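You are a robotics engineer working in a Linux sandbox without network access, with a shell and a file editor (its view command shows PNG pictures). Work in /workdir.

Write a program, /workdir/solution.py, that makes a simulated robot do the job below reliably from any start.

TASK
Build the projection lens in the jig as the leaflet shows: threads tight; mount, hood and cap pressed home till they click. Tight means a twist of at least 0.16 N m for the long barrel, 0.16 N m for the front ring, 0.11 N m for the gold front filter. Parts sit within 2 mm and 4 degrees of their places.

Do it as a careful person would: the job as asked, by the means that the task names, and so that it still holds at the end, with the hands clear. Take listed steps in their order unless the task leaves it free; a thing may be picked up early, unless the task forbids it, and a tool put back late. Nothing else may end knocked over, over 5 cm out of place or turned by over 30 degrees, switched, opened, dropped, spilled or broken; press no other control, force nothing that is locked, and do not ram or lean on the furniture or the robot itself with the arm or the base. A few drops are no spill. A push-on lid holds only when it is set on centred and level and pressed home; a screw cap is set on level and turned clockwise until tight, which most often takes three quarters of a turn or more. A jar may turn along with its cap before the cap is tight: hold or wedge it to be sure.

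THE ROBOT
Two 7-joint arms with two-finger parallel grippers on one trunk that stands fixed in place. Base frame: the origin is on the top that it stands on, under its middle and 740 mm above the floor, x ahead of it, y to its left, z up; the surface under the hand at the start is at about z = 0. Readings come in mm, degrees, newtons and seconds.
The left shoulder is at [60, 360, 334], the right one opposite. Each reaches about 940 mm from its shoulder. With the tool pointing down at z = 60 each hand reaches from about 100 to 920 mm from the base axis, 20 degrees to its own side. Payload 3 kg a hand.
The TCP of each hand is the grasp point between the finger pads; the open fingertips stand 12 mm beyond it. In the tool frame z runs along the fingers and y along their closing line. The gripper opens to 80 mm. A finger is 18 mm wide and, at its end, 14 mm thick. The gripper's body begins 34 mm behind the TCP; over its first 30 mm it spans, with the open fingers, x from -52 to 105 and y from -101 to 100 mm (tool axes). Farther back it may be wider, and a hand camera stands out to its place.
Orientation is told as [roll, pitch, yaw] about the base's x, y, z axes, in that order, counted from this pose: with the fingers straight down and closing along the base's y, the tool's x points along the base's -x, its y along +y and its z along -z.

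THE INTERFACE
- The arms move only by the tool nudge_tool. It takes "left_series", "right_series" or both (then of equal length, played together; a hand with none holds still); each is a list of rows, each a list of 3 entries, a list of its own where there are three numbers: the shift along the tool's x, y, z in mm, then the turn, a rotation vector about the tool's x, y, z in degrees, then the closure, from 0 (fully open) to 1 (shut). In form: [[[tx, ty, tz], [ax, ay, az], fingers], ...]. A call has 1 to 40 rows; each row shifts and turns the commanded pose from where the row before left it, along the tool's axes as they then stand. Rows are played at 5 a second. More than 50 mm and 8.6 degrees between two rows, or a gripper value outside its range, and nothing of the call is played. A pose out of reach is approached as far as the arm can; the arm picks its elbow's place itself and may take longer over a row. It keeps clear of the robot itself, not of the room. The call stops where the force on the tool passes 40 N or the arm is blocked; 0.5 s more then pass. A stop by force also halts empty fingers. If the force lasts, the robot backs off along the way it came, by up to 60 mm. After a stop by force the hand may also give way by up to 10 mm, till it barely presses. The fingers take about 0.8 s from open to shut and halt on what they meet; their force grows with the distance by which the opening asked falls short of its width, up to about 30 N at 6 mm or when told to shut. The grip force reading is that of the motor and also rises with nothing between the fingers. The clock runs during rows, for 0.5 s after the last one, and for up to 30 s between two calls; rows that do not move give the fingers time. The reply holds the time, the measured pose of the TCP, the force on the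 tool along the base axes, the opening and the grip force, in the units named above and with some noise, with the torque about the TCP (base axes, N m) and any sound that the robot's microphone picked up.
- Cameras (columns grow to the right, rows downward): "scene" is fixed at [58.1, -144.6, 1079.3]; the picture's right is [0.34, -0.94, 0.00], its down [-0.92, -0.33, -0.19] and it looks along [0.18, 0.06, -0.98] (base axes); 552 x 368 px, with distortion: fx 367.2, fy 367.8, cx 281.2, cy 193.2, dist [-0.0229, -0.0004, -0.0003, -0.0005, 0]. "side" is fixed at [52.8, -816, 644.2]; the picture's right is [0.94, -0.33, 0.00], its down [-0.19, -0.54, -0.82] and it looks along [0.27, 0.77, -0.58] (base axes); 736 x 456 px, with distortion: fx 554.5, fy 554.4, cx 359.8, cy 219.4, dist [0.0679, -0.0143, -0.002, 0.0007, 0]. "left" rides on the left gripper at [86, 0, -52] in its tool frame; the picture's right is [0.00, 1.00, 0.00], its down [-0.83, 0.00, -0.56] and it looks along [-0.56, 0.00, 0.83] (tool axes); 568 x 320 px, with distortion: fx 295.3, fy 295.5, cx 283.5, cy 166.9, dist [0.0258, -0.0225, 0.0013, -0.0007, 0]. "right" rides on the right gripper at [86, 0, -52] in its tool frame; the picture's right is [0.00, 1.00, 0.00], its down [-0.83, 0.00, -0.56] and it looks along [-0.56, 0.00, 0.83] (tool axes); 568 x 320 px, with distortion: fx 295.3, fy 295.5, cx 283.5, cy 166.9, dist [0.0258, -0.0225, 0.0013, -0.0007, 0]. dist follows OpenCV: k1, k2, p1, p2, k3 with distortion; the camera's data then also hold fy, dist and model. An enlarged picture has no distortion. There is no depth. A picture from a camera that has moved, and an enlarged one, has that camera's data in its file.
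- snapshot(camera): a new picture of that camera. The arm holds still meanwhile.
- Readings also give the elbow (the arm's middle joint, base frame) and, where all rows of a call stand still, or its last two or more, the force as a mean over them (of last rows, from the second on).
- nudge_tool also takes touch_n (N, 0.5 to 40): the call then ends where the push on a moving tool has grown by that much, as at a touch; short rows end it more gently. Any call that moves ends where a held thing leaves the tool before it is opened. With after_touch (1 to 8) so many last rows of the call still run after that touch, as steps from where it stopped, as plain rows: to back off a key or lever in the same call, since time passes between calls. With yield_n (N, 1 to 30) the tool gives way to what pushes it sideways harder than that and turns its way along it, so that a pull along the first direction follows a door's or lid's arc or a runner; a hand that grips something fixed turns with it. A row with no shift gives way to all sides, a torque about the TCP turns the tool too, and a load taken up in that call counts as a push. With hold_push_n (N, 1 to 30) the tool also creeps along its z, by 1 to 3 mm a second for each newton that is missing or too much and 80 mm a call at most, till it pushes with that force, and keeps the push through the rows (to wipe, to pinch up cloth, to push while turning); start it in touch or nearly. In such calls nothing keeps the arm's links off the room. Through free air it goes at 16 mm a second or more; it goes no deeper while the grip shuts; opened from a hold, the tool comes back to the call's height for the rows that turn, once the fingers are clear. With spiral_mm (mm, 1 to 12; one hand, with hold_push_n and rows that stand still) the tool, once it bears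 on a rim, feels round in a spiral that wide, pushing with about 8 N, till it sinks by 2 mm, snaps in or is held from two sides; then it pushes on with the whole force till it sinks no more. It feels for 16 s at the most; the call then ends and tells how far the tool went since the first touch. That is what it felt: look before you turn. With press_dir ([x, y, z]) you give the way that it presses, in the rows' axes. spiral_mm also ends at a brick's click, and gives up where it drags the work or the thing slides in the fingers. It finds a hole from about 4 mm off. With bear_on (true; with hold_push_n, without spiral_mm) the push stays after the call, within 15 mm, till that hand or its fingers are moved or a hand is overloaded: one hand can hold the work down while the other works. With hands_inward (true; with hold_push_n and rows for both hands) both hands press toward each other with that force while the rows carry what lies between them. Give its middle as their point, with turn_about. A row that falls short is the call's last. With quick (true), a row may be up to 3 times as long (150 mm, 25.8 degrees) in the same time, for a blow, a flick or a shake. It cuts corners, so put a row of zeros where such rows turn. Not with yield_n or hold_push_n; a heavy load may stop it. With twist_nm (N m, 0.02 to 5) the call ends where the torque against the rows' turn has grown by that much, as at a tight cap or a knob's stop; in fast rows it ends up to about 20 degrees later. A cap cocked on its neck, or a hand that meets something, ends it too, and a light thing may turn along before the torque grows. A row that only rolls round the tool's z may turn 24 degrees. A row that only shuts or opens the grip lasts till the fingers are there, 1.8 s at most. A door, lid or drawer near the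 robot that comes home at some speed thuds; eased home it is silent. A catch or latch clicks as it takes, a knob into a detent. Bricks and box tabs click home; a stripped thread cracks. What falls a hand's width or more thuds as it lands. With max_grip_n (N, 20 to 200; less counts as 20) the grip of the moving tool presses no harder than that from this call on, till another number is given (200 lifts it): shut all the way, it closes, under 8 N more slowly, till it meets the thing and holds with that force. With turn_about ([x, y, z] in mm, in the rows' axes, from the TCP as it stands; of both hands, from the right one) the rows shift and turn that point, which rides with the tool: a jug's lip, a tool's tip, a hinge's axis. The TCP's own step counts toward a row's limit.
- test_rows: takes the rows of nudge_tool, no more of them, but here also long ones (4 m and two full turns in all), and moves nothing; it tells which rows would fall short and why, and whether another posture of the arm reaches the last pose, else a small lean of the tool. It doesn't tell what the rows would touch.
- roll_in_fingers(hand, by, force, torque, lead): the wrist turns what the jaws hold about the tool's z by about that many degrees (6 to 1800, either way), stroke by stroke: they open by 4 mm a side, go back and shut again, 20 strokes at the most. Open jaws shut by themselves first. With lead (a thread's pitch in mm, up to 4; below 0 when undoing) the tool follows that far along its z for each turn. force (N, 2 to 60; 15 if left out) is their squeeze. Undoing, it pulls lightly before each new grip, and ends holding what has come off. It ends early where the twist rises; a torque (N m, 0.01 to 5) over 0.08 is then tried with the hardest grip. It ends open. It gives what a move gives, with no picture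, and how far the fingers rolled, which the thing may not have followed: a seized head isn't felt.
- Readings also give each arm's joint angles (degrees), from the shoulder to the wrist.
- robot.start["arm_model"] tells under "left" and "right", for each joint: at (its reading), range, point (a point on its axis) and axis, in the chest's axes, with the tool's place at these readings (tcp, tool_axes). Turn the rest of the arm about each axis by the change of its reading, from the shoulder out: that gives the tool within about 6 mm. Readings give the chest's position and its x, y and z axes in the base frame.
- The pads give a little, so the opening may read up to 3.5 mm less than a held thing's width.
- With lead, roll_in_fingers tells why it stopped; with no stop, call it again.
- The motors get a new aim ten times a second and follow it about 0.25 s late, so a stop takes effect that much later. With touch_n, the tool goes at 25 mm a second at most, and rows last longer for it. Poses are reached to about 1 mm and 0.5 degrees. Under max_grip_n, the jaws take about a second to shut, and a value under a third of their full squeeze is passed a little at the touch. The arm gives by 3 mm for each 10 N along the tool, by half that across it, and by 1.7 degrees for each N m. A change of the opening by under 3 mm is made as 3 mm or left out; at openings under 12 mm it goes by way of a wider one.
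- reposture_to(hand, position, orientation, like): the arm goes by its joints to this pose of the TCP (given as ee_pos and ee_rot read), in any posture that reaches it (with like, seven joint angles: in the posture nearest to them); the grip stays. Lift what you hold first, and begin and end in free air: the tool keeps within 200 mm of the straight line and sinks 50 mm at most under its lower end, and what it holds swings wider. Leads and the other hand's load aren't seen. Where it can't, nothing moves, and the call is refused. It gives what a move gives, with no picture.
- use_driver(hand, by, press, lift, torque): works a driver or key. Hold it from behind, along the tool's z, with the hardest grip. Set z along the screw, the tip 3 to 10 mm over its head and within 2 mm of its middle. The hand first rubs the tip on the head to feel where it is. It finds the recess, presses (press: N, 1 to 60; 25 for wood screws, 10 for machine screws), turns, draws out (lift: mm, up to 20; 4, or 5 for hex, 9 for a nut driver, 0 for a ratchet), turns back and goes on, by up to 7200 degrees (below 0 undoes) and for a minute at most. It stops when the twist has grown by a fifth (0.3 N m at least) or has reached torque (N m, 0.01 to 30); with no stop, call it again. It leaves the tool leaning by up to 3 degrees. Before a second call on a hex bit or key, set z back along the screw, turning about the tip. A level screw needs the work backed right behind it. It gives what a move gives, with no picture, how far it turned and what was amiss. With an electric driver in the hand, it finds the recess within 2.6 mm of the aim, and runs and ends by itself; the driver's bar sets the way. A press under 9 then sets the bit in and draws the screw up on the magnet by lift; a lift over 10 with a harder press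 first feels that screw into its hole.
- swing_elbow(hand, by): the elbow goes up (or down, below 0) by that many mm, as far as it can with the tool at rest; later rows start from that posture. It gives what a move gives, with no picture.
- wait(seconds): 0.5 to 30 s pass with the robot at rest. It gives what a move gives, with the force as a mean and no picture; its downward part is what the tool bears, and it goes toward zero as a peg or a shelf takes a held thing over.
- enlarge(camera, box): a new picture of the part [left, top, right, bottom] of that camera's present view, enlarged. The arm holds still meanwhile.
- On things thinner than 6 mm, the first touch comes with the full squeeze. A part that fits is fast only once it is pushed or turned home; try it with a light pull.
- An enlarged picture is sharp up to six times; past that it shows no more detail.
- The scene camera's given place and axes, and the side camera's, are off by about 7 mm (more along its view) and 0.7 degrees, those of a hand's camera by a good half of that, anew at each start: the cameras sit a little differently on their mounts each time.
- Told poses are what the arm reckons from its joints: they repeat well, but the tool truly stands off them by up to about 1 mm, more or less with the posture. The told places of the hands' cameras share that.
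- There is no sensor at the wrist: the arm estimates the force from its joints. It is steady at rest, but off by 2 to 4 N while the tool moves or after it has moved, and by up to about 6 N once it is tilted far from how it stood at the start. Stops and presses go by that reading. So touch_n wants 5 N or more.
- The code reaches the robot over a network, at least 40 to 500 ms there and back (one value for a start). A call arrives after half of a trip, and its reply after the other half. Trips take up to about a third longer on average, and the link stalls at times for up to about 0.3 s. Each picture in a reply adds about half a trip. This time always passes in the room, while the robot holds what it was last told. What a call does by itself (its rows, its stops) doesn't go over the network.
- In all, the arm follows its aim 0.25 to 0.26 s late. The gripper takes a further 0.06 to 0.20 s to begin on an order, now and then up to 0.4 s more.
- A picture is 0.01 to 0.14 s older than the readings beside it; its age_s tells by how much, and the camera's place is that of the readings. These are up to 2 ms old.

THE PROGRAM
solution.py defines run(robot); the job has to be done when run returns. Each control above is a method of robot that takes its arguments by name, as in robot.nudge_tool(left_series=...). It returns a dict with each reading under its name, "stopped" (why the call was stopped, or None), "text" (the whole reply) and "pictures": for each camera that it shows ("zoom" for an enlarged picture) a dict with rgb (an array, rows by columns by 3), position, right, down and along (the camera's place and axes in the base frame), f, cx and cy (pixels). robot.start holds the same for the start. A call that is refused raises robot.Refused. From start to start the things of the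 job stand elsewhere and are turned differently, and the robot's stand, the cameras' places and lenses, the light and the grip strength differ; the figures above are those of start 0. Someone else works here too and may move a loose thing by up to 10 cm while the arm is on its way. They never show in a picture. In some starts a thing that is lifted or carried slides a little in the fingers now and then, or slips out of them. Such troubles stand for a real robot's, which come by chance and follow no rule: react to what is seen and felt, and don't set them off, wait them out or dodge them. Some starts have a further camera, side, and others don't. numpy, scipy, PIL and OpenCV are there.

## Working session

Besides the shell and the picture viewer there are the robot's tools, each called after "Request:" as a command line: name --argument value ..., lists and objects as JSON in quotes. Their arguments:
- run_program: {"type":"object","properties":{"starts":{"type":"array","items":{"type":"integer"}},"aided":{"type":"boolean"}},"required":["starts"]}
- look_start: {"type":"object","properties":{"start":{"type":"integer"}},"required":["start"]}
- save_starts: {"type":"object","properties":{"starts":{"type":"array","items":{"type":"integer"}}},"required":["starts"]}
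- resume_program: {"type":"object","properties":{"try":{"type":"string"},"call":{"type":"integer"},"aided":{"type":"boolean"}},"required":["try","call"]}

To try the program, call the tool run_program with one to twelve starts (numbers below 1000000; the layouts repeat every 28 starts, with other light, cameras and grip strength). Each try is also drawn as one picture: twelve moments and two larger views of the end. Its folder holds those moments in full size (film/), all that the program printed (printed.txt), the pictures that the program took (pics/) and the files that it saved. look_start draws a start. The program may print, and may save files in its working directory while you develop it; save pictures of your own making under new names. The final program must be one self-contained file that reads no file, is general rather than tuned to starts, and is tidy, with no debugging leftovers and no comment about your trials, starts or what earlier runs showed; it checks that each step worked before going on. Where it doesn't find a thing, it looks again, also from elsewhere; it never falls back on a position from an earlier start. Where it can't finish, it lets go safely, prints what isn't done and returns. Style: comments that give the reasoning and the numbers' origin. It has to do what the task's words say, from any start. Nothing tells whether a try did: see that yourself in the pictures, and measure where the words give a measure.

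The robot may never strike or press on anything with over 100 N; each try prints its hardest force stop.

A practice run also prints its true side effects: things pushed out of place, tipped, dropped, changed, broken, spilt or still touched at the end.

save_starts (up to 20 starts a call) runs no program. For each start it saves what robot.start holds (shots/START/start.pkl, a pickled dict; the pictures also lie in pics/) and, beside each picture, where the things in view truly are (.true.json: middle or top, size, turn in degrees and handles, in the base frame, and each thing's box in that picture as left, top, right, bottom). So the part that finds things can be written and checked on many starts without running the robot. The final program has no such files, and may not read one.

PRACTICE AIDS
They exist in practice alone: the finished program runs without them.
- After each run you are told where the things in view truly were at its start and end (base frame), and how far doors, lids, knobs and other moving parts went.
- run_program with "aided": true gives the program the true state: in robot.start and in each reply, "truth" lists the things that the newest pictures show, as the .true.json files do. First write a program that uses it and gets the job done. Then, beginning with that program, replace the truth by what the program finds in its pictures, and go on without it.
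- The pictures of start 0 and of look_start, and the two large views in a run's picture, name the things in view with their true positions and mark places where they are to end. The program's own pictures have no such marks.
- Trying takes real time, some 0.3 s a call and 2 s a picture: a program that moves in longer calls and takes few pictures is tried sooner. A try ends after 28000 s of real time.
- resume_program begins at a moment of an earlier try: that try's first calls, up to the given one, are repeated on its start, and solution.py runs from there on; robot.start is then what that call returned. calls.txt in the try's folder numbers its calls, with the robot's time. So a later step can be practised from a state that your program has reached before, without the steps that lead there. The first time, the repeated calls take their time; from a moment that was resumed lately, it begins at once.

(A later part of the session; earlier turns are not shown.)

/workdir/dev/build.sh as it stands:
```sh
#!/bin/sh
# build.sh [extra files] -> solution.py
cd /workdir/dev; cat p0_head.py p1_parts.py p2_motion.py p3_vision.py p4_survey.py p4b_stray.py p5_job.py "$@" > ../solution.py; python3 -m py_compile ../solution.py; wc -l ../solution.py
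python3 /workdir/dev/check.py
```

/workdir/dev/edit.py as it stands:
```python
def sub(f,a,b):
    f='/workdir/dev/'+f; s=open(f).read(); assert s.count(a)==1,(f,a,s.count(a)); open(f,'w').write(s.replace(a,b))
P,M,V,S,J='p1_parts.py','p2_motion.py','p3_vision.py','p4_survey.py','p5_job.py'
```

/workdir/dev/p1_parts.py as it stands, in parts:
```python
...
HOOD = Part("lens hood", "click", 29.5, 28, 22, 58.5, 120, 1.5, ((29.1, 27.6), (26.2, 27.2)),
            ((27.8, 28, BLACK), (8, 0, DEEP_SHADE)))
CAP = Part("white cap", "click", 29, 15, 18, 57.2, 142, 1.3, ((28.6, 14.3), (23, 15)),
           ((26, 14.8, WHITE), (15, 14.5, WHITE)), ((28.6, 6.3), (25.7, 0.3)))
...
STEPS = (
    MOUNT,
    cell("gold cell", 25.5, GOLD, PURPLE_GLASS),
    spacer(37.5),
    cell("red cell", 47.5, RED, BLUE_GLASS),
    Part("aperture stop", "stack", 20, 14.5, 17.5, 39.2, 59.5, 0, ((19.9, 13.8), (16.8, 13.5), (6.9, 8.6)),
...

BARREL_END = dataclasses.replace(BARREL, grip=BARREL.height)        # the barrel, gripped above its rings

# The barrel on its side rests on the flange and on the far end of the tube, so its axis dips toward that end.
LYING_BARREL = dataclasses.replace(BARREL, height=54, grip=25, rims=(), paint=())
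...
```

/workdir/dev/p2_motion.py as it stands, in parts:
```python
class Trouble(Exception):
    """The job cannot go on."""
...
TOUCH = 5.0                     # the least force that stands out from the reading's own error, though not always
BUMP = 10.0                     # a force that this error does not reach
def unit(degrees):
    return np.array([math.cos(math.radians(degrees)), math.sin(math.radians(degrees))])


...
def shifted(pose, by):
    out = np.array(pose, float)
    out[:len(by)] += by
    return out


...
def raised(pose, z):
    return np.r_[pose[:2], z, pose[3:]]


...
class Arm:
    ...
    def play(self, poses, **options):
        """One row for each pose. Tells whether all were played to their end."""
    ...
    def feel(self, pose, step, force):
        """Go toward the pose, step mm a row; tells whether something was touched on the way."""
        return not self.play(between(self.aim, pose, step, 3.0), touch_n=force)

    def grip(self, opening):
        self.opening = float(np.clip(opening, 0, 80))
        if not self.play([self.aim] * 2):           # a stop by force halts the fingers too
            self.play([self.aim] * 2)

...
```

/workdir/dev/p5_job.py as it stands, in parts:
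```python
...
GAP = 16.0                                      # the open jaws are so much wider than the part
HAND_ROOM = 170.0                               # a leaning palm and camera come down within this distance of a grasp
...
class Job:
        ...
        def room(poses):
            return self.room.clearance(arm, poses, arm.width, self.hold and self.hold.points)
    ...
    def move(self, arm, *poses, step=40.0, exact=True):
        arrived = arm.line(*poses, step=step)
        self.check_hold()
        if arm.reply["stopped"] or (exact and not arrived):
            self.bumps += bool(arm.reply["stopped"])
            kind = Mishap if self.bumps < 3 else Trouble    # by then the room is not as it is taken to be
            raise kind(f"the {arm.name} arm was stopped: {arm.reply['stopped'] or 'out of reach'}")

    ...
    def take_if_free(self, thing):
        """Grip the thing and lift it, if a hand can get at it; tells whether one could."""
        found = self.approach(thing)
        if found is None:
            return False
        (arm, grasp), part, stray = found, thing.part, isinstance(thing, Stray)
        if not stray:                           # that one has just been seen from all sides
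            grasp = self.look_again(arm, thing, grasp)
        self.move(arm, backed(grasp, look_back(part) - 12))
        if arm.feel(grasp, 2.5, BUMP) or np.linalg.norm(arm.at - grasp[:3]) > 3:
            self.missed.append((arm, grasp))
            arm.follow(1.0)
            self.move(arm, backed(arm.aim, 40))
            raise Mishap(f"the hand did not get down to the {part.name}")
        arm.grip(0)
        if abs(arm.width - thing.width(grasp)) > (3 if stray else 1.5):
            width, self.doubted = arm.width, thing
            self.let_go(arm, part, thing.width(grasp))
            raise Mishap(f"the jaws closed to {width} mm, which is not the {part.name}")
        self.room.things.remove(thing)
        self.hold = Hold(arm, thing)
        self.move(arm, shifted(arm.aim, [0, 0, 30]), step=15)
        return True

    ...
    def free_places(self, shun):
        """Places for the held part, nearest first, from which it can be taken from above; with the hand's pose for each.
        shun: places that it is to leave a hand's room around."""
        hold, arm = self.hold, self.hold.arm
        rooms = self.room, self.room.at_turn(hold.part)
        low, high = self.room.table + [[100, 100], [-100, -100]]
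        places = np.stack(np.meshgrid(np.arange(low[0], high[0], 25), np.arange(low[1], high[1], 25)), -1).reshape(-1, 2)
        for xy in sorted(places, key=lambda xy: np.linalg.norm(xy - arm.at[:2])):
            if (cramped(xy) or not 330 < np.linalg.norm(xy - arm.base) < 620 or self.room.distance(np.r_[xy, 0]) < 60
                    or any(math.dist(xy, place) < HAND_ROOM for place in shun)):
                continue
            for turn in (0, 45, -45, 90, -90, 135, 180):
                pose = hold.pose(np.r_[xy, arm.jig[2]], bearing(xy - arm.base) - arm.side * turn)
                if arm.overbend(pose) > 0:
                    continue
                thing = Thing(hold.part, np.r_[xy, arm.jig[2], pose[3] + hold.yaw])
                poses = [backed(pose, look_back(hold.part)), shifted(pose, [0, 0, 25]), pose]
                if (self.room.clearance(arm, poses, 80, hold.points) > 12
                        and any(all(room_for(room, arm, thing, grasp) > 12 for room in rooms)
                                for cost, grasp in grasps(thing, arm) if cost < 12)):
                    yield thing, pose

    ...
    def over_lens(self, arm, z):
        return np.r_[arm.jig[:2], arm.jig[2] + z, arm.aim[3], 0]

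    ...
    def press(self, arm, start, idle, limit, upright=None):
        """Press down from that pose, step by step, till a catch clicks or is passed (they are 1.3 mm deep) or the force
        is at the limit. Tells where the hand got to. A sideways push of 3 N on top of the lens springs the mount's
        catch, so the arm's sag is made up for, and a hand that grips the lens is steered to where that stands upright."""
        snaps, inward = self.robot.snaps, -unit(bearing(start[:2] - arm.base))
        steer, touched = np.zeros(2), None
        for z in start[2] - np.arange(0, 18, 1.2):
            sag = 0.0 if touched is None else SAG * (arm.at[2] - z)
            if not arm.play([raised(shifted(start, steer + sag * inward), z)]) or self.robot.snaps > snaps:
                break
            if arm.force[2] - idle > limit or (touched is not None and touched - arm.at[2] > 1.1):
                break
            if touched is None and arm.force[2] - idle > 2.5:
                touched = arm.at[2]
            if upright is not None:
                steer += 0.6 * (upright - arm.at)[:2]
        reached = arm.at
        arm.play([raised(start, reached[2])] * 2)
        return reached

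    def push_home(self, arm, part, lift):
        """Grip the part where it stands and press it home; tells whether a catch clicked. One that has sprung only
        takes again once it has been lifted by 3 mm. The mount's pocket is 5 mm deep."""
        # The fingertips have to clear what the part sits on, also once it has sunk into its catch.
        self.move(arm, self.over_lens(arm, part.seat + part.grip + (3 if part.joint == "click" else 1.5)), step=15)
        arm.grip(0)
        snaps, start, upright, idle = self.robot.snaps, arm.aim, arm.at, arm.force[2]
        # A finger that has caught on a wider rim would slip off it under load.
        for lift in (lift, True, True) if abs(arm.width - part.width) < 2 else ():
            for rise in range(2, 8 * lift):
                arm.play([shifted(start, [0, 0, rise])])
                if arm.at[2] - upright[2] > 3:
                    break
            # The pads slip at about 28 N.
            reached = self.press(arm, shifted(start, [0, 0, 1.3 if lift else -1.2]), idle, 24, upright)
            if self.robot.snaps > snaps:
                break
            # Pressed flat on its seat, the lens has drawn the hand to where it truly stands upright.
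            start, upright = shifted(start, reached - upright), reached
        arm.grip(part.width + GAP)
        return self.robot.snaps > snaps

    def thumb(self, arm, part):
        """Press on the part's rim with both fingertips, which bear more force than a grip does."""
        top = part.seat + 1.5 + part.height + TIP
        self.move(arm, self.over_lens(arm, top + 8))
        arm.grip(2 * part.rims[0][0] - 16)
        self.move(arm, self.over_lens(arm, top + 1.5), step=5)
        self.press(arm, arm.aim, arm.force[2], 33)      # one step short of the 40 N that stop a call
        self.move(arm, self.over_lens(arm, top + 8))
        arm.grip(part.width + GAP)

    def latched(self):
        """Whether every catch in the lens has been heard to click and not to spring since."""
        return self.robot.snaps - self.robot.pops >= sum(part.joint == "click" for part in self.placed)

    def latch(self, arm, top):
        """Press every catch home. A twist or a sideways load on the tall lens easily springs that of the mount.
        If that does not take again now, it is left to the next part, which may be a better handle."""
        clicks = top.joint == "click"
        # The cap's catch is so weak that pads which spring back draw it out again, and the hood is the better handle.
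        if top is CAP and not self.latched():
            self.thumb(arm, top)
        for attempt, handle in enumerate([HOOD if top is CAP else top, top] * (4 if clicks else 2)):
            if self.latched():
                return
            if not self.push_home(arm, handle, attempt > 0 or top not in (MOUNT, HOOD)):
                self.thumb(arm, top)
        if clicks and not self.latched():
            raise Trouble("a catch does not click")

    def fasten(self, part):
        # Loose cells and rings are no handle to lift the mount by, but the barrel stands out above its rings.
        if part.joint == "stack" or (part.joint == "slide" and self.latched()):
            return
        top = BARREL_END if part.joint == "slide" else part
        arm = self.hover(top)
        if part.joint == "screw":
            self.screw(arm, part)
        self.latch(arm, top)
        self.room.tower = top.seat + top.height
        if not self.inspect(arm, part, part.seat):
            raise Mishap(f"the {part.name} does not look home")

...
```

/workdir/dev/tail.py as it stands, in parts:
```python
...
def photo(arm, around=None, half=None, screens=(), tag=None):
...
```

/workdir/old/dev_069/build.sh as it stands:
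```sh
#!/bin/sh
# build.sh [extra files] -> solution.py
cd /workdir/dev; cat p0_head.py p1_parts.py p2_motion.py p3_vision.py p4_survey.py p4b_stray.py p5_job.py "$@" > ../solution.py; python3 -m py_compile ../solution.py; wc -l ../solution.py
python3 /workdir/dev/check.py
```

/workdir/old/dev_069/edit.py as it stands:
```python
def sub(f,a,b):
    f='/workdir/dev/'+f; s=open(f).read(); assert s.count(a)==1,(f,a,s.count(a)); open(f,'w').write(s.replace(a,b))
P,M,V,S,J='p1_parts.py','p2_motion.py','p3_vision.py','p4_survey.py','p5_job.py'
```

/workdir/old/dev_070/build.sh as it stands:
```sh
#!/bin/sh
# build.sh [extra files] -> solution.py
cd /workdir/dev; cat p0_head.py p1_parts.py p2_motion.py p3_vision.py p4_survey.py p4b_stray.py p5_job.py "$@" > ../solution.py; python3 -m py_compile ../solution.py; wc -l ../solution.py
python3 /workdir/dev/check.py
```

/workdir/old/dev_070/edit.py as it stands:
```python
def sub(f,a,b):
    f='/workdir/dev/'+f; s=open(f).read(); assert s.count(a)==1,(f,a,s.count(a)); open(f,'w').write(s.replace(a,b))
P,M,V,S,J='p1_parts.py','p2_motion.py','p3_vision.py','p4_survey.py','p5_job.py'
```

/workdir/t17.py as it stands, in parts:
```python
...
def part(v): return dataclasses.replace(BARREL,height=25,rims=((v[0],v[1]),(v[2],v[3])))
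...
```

```bash
cd /workdir; cat > /tmp/e4.py <<'EOF'
exec(open('/workdir/dev/edit.py').read())
sub(P,'''# the barrel, gripped above its rings
''','''# the barrel, gripped above its rings
HOOD_FOOT = dataclasses.replace(HOOD, grip=11)                      # the hood, gripped with the pads well below the cap
''')
sub(J,'''        if arm.feel(grasp, 2.5, BUMP) or np.linalg.norm(arm.at - grasp[:3]) > 3:
''','''        arm.feel(grasp, 2.5, BUMP)
        if np.linalg.norm(arm.at - grasp[:3]) > 3:      # a later touch is only the fingertips brushing the table
''')
sub(J,'''                    or any(math.dist(xy, place) < HAND_ROOM for place in shun)):
''','''                    or any(math.dist(xy, place) < HAND_ROOM for place in shun)
                    or any(math.dist(xy, grasp[:2]) < 40 for _, grasp in self.missed)):
''')
sub(J,'''is at the limit. Tells where the hand got to. A sideways push of 3 N on top of the lens springs the mount's
        catch, so the arm's sag is made up for, and a hand that grips the lens is steered to where that stands upright."""''',
'''is at the limit. Tells where the hand got to, and how far it sank after the first touch. A sideways push of 3 N
        on top of the lens springs the mount's catch, so the arm's sag is made up for, and a hand that grips the lens
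        is steered to where that stands upright."""''')
sub(J,'''        arm.play([raised(start, reached[2])] * 2)
        return reached
''','''        arm.play([raised(start, reached[2])] * 2)
        return reached, (touched or reached[2]) - reached[2]
''')
sub(J,'''            reached = self.press(arm, shifted''','''            reached, _ = self.press(arm, shifted''')
sub(J,'''        """Press on the part's rim with both fingertips, which bear more force than a grip does."""''',
'''        """Press on the part's rim with both fingertips, which bear more force than a grip does.
        Tells the height that they got to, and how far they sank."""''')
sub(J,'''        self.press(arm, arm.aim, arm.force[2], 33)      # one step short of the 40 N that stop a call
        self.move(arm, self.over_lens(arm, top + 8))
        arm.grip(part.width + GAP)
''','''        reached, sank = self.press(arm, arm.aim, arm.force[2], 33)      # one step short of the 40 N that stop a call
        self.move(arm, self.over_lens(arm, top + 8))
        arm.grip(part.width + GAP)
        return reached[2], sank
''')
s=open('/workdir/dev/'+J).read()
a=s.index('''        # The cap's catch is so weak that pads which spring back'''); b=s.index('    def fasten(self, part):')
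s=s[:a]+'''        for attempt in range(8 if clicks else 4):
            if self.latched():
                return
            if not self.push_home(arm, top, attempt > 0 or not clicks):
                self.thumb(arm, top)
        if clicks and not self.latched():
            raise Trouble("a catch does not click")

    def latch_cap(self, arm):
        """The same for the cap. Its catch is so weak that pads which spring back draw it out, and it may then take
        again too high. So the fingertips always press it last, and feel whether it has sunk by the catch's depth."""
        home = math.inf
        for attempt in range(8):
            snaps = self.robot.snaps
            height, sank = self.thumb(arm, CAP)
            home = min(home, height, height + sank - CAP.travel * (self.robot.snaps > snaps))
            too_high = height > home + CAP.travel / 2
            if self.latched() and not too_high:
                return
            self.push_home(arm, CAP if too_high or attempt % 2 else HOOD_FOOT, True)
        raise Trouble("the cap does not go home")

'''+s[b:]
open('/workdir/dev/'+J,'w').write(s)
sub(J,'''        self.latch(arm, top)
        self.room.tower''','''        if part is CAP:
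            self.latch_cap(arm)
        else:
            self.latch(arm, top)
        self.room.tower''')
EOF
python3 /tmp/e4.py; cat > dev/x_cap.py <<'EOF'


def run(robot):
    start = dict(robot.start)
    quiet = []
    class R:
        Refused = robot.Refused
        def __getattr__(self, n):
            def call(**k):
                r = getattr(robot, n)(**k)
                if n == 'nudge_tool' and (r.get('heard') or r['stopped']): print('%.1f/%d' % (r['right_ee_pos'][2], r['right_ft_force'][2]), r.get('heard') or 'STOP', end=' | ')
                if n == 'enlarge': print([int(t['foot_top_z'][0]) for w in ('mount', 'hood', 'cap') for t in r['truth'] if w in t['name']])
                return r
            return call
    r = R(); r.start = start
    start.setdefault('arm_model', {'right': {'point': [[60, -360, 0]]}, 'left': {'point': [[60, 360, 0]]}})
    start.setdefault('chest position', [0, 0, 334])
    job = Job(r); arm = job.arms[1]; job.working = arm; arm.opening = 73.5
    arm.jig = np.array([389.4, -19.9, -0.2, 0]); job.room.tower = 157; job.placed = list(STEPS); job.robot.snaps = 3
    _t, _p = job.thumb, job.push_home
    def thumb(*a):
        out = _t(*a); print('T%.1f,%.1f' % out, end=' '); return out
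    def push(arm, part, lift):
        print('L' + part.name[:5], end=' '); return _p(arm, part, lift)
    job.thumb, job.push_home = thumb, push
    def look():
        job.move(arm, job.over_lens(arm, 197)); print('n', job.robot.snaps - job.robot.pops, end=' '); photo(arm, np.array([390, -20, 150.]), 45)
    def pop_mount(angle):
        job.move(arm, job.over_lens(arm, 134), step=15); arm.grip(0); s = arm.aim; p = job.robot.pops
        for mm in np.arange(1, 7):
            arm.play([shifted(s, mm * unit(angle))])
            if job.robot.pops > p: break
        arm.play([s] * 2); arm.grip(75)
    def cap_out():
        job.move(arm, job.over_lens(arm, 161), step=15); arm.grip(0); s = arm.aim; z = arm.at[2]
        for rise in range(2, 9):
            arm.play([shifted(s, [0, 0, rise])])
            if arm.at[2] - z > 4: break
        arm.feel(shifted(s, [0, 0, 1.2]), 1.0, TOUCH); arm.grip(74)
    look()
    print('remedy:', end=' '); job.thumb(arm, CAP); job.push_home(arm, CAP, True); job.thumb(arm, CAP); look()
    for i in range(7):
        print('case', i, end=': ')
        if i % 2 == 0: cap_out()
        pop_mount(50 * i); print('>>', end=' ')
        try: job.latch_cap(arm)
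        except Trouble as t: print(t)
        look()
EOF
dev/build.sh x_cap.py
```

```text
1806 ../solution.py
undefined set() set() unused []
```

Request:
resume_program --try "067_start274" --call 848 --aided true

```text
start 274: the program ran to its end; ended at 2045 s after 547 calls; force stops 0; side effects: none; picture: runs/071_start274/film.png
truly, at the start (base frame, mm): gold lens cell middle [360.0, 181.0, 8.0], turned -77.0 degrees; spacer ring middle [458.0, 105.0, 7.0], turned 69.0 degrees; red lens cell middle [310.0, 416.0, 8.0], turned 165.0 degrees; aperture stop middle [175.0, 100.0, 7.0], turned -46.0 degrees; green lens cell middle [432.0, 247.0, 8.0], turned -33.0 degrees; spacer ring middle [282.0, 25.0, 7.0], turned 1.0 degrees; blue lens cell middle [496.0, -68.0, 8.0], turned -60.0 degrees; aperture ring middle [181.0, -161.0, 8.0], turned -88.0 degrees; orange trim ring middle [174.0, -298.0, 6.0], turned 74.0 degrees; ribbed focus ring middle [519.0, -240.0, 22.0], turned -174.0 degrees; square lens mount middle [233.0, 251.0, 10.0], turned 110.0 degrees; long barrel middle [491.0, -378.0, 25.0], turned 177.0 degrees; front ring middle [314.0, -248.0, 10.0], turned 12.0 degrees; gold front filter middle [430.0, -289.0, 7.0], turned 48.0 degrees; lens hood middle [475.0, -148.0, 14.0], turned -85.0 degrees; white lens cap middle [376.0, -410.0, 8.0], turned 56.0 degrees
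truly, at the end (base frame, mm): gold lens cell middle [390.0, -20.0, 34.0], turned -135.0 degrees; spacer ring middle [390.0, -20.0, 88.0], turned 6.0 degrees; red lens cell middle [390.0, -20.0, 56.0], turned 122.0 degrees; aperture stop middle [390.0, -20.0, 67.0], turned -79.0 degrees; green lens cell middle [390.0, -20.0, 77.0], turned -117.0 degrees; spacer ring middle [390.0, -20.0, 45.0], turned -67.0 degrees; blue lens cell middle [390.0, -20.0, 99.0], turned -61.0 degrees; aperture ring middle [390.0, -20.0, 35.0], turned -110.0 degrees; orange trim ring middle [390.0, -20.0, 49.0], turned -13.0 degrees; ribbed focus ring middle [390.0, -20.0, 76.0], turned -170.0 degrees; square lens mount middle [390.0, -20.0, 20.0], turned 90.0 degrees; long barrel middle [390.0, -20.0, 65.0], turned -6.0 degrees; front ring middle [390.0, -20.0, 109.0], turned -20.0 degrees; gold front filter middle [390.0, -20.0, 123.0], turned 32.0 degrees; lens hood middle [390.0, -20.0, 134.0], turned -118.0 degrees; white lens cap middle [390.0, -20.0, 149.0], turned 78.0 degrees
n 3 [10, 120, 143]
remedy: T170.1,0.2 Lwhite 168.8/-1 pop | 161.9/12 snap | 169.3/0 pop | T169.0,0.2 n 2 [10, 120, 142]
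case 0: >> T169.0,1.5 Llens  134.0/14 snap | T169.1,0.3 n 3 [10, 120, 142]
case 1: 134.1/1 pop | >> T168.8,0.4 Llens  134.1/14 snap | T169.0,0.2 n 3 [10, 120, 142]
case 2: 167.5/0 pop, pop | 162.4/1 STOP | >> 169.9/16 snap | T169.9,1.7 Llens  132.3/17 snap | T169.0,0.2 n 3 [10, 120, 142]
case 3: 134.7/0 pop | >> T168.9,0.1 Llens  133.4/15 snap | T168.9,0.3 n 3 [10, 120, 142]
case 4: 165.1/-7 pop | >> 169.0/18 snap | T169.0,1.2 n 3 [10, 120, 142]
case 5: 134.0/0 pop | >> T168.9,0.2 Llens  134.0/15 snap | 169.2/1 pop | T169.1,0.2 Lwhite 163.3/15 snap | T169.0,0.1 n 3 [10, 120, 142]
case 6: 166.5/0 pop, pop | >> 170.3/14 snap | T170.3,1.1 Llens  132.6/17 snap | T168.9,0.4 n 3 [10, 120, 142]
```

```bash
cd /workdir; cat > /tmp/e5.py <<'EOF'
exec(open('/workdir/dev/edit.py').read())
sub(J,'''        reached, sank = self.press(arm, arm.aim, arm.force[2], 33)      # one step short of the 40 N that stop a call
''','''        # 33 N is one step short of the 40 N that stop a call. With nothing left to click, there is only the height to feel.
        reached, sank = self.press(arm, arm.aim, arm.force[2], BUMP if self.latched() else 33)
''')
EOF
python3 /tmp/e5.py; dev/build.sh; awk 'length>128' solution.py | wc -l; md5sum solution.py; cp solution.py old/solution_072.py; cp -r dev old/dev_072; sed -n '/^    def press/,/^    # -.* the whole/p' solution.py
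```

```text
1759 ../solution.py
undefined set() set() unused ['run']
0
ed45c7a986e153c80df92b117d88de39  solution.py
    def press(self, arm, start, idle, limit, upright=None):
        """Press down from that pose, step by step, till a catch clicks or is passed (they are 1.3 mm deep) or the force
        is at the limit. Tells where the hand got to, and how far it sank after the first touch. A sideways push of 3 N
        on top of the lens springs the mount's catch, so the arm's sag is made up for, and a hand that grips the lens
        is steered to where that stands upright."""
        snaps, inward = self.robot.snaps, -unit(bearing(start[:2] - arm.base))
        steer, touched = np.zeros(2), None
        for z in start[2] - np.arange(0, 18, 1.2):
            sag = 0.0 if touched is None else SAG * (arm.at[2] - z)
            if not arm.play([raised(shifted(start, steer + sag * inward), z)]) or self.robot.snaps > snaps:
                break
            if arm.force[2] - idle > limit or (touched is not None and touched - arm.at[2] > 1.1):
                break
            if touched is None and arm.force[2] - idle > 2.5:
                touched = arm.at[2]
            if upright is not None:
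                steer += 0.6 * (upright - arm.at)[:2]
        reached = arm.at
        arm.play([raised(start, reached[2])] * 2)
        return reached, (touched or reached[2]) - reached[2]

    def push_home(self, arm, part, lift):
        """Grip the part where it stands and press it home; tells whether a catch clicked. One that has sprung only
        takes again once it has been lifted by 3 mm. The mount's pocket is 5 mm deep."""
        # The fingertips have to clear what the part sits on, also once it has sunk into its catch.
        self.move(arm, self.over_lens(arm, part.seat + part.grip + (3 if part.joint == "click" else 1.5)), step=15)
        arm.grip(0)
        snaps, start, upright, idle = self.robot.snaps, arm.aim, arm.at, arm.force[2]
        # A finger that has caught on a wider rim would slip off it under load.
        for lift in (lift, True, True) if abs(arm.width - part.width) < 2 else ():
            for rise in range(2, 8 * lift):
                arm.play([shifted(start, [0, 0, rise])])
                if arm.at[2] - upright[2] > 3:
                    break
            # The pads slip at about 28 N.
            reached, _ = self.press(arm, shifted(start, [0, 0, 1.3 if lift else -1.2]), idle, 24, upright)
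            if self.robot.snaps > snaps:
                break
            # Pressed flat on its seat, the lens has drawn the hand to where it truly stands upright.
            start, upright = shifted(start, reached - upright), reached
        arm.grip(part.width + GAP)
        return self.robot.snaps > snaps

    def thumb(self, arm, part):
        """Press on the part's rim with both fingertips, which bear more force than a grip does.
        Tells the height that they got to, and how far they sank."""
        top = part.seat + 1.5 + part.height + TIP
        self.move(arm, self.over_lens(arm, top + 8))
        arm.grip(2 * part.rims[0][0] - 16)
        self.move(arm, self.over_lens(arm, top + 1.5), step=5)
        # 33 N is one step short of the 40 N that stop a call. With nothing left to click, there is only the height to feel.
        reached, sank = self.press(arm, arm.aim, arm.force[2], BUMP if self.latched() else 33)
        self.move(arm, self.over_lens(arm, top + 8))
        arm.grip(part.width + GAP)
        return reached[2], sank

    def latched(self):
        """Whether every catch in the lens has been heard to click and not to spring since."""
        return self.robot.snaps - self.robot.pops >= sum(part.joint == "click" for part in self.placed)

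    def latch(self, arm, top):
        """Press every catch home. A twist or a sideways load on the tall lens easily springs that of the mount.
        If that does not take again now, it is left to the next part, which may be a better handle."""
        clicks = top.joint == "click"
        for attempt in range(8 if clicks else 4):
            if self.latched():
                return
            if not self.push_home(arm, top, attempt > 0 or not clicks):
                self.thumb(arm, top)
        if clicks and not self.latched():
            raise Trouble("a catch does not click")

    def latch_cap(self, arm):
        """The same for the cap. Its catch is so weak that pads which spring back draw it out, and it may then take
        again too high. So the fingertips always press it last, and feel whether it has sunk by the catch's depth."""
        home = math.inf
        for attempt in range(8):
            snaps = self.robot.snaps
            height, sank = self.thumb(arm, CAP)
            home = min(home, height, height + sank - CAP.travel * (self.robot.snaps > snaps))
            too_high = height > home + CAP.travel / 2
            if self.latched() and not too_high:
                return
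            self.push_home(arm, CAP if too_high or attempt % 2 else HOOD_FOOT, True)
        raise Trouble("the cap does not go home")

    def fasten(self, part):
        # Loose cells and rings are no handle to lift the mount by, but the barrel stands out above its rings.
        if part.joint == "stack" or (part.joint == "slide" and self.latched()):
            return
        top = BARREL_END if part.joint == "slide" else part
        arm = self.hover(top)
        if part.joint == "screw":
            self.screw(arm, part)
        if part is CAP:
            self.latch_cap(arm)
        else:
            self.latch(arm, top)
        self.room.tower = top.seat + top.height
        if not self.inspect(arm, part, part.seat):
            raise Mishap(f"the {part.name} does not look home")

    # ----------------------------------------------------------------------- the whole
```

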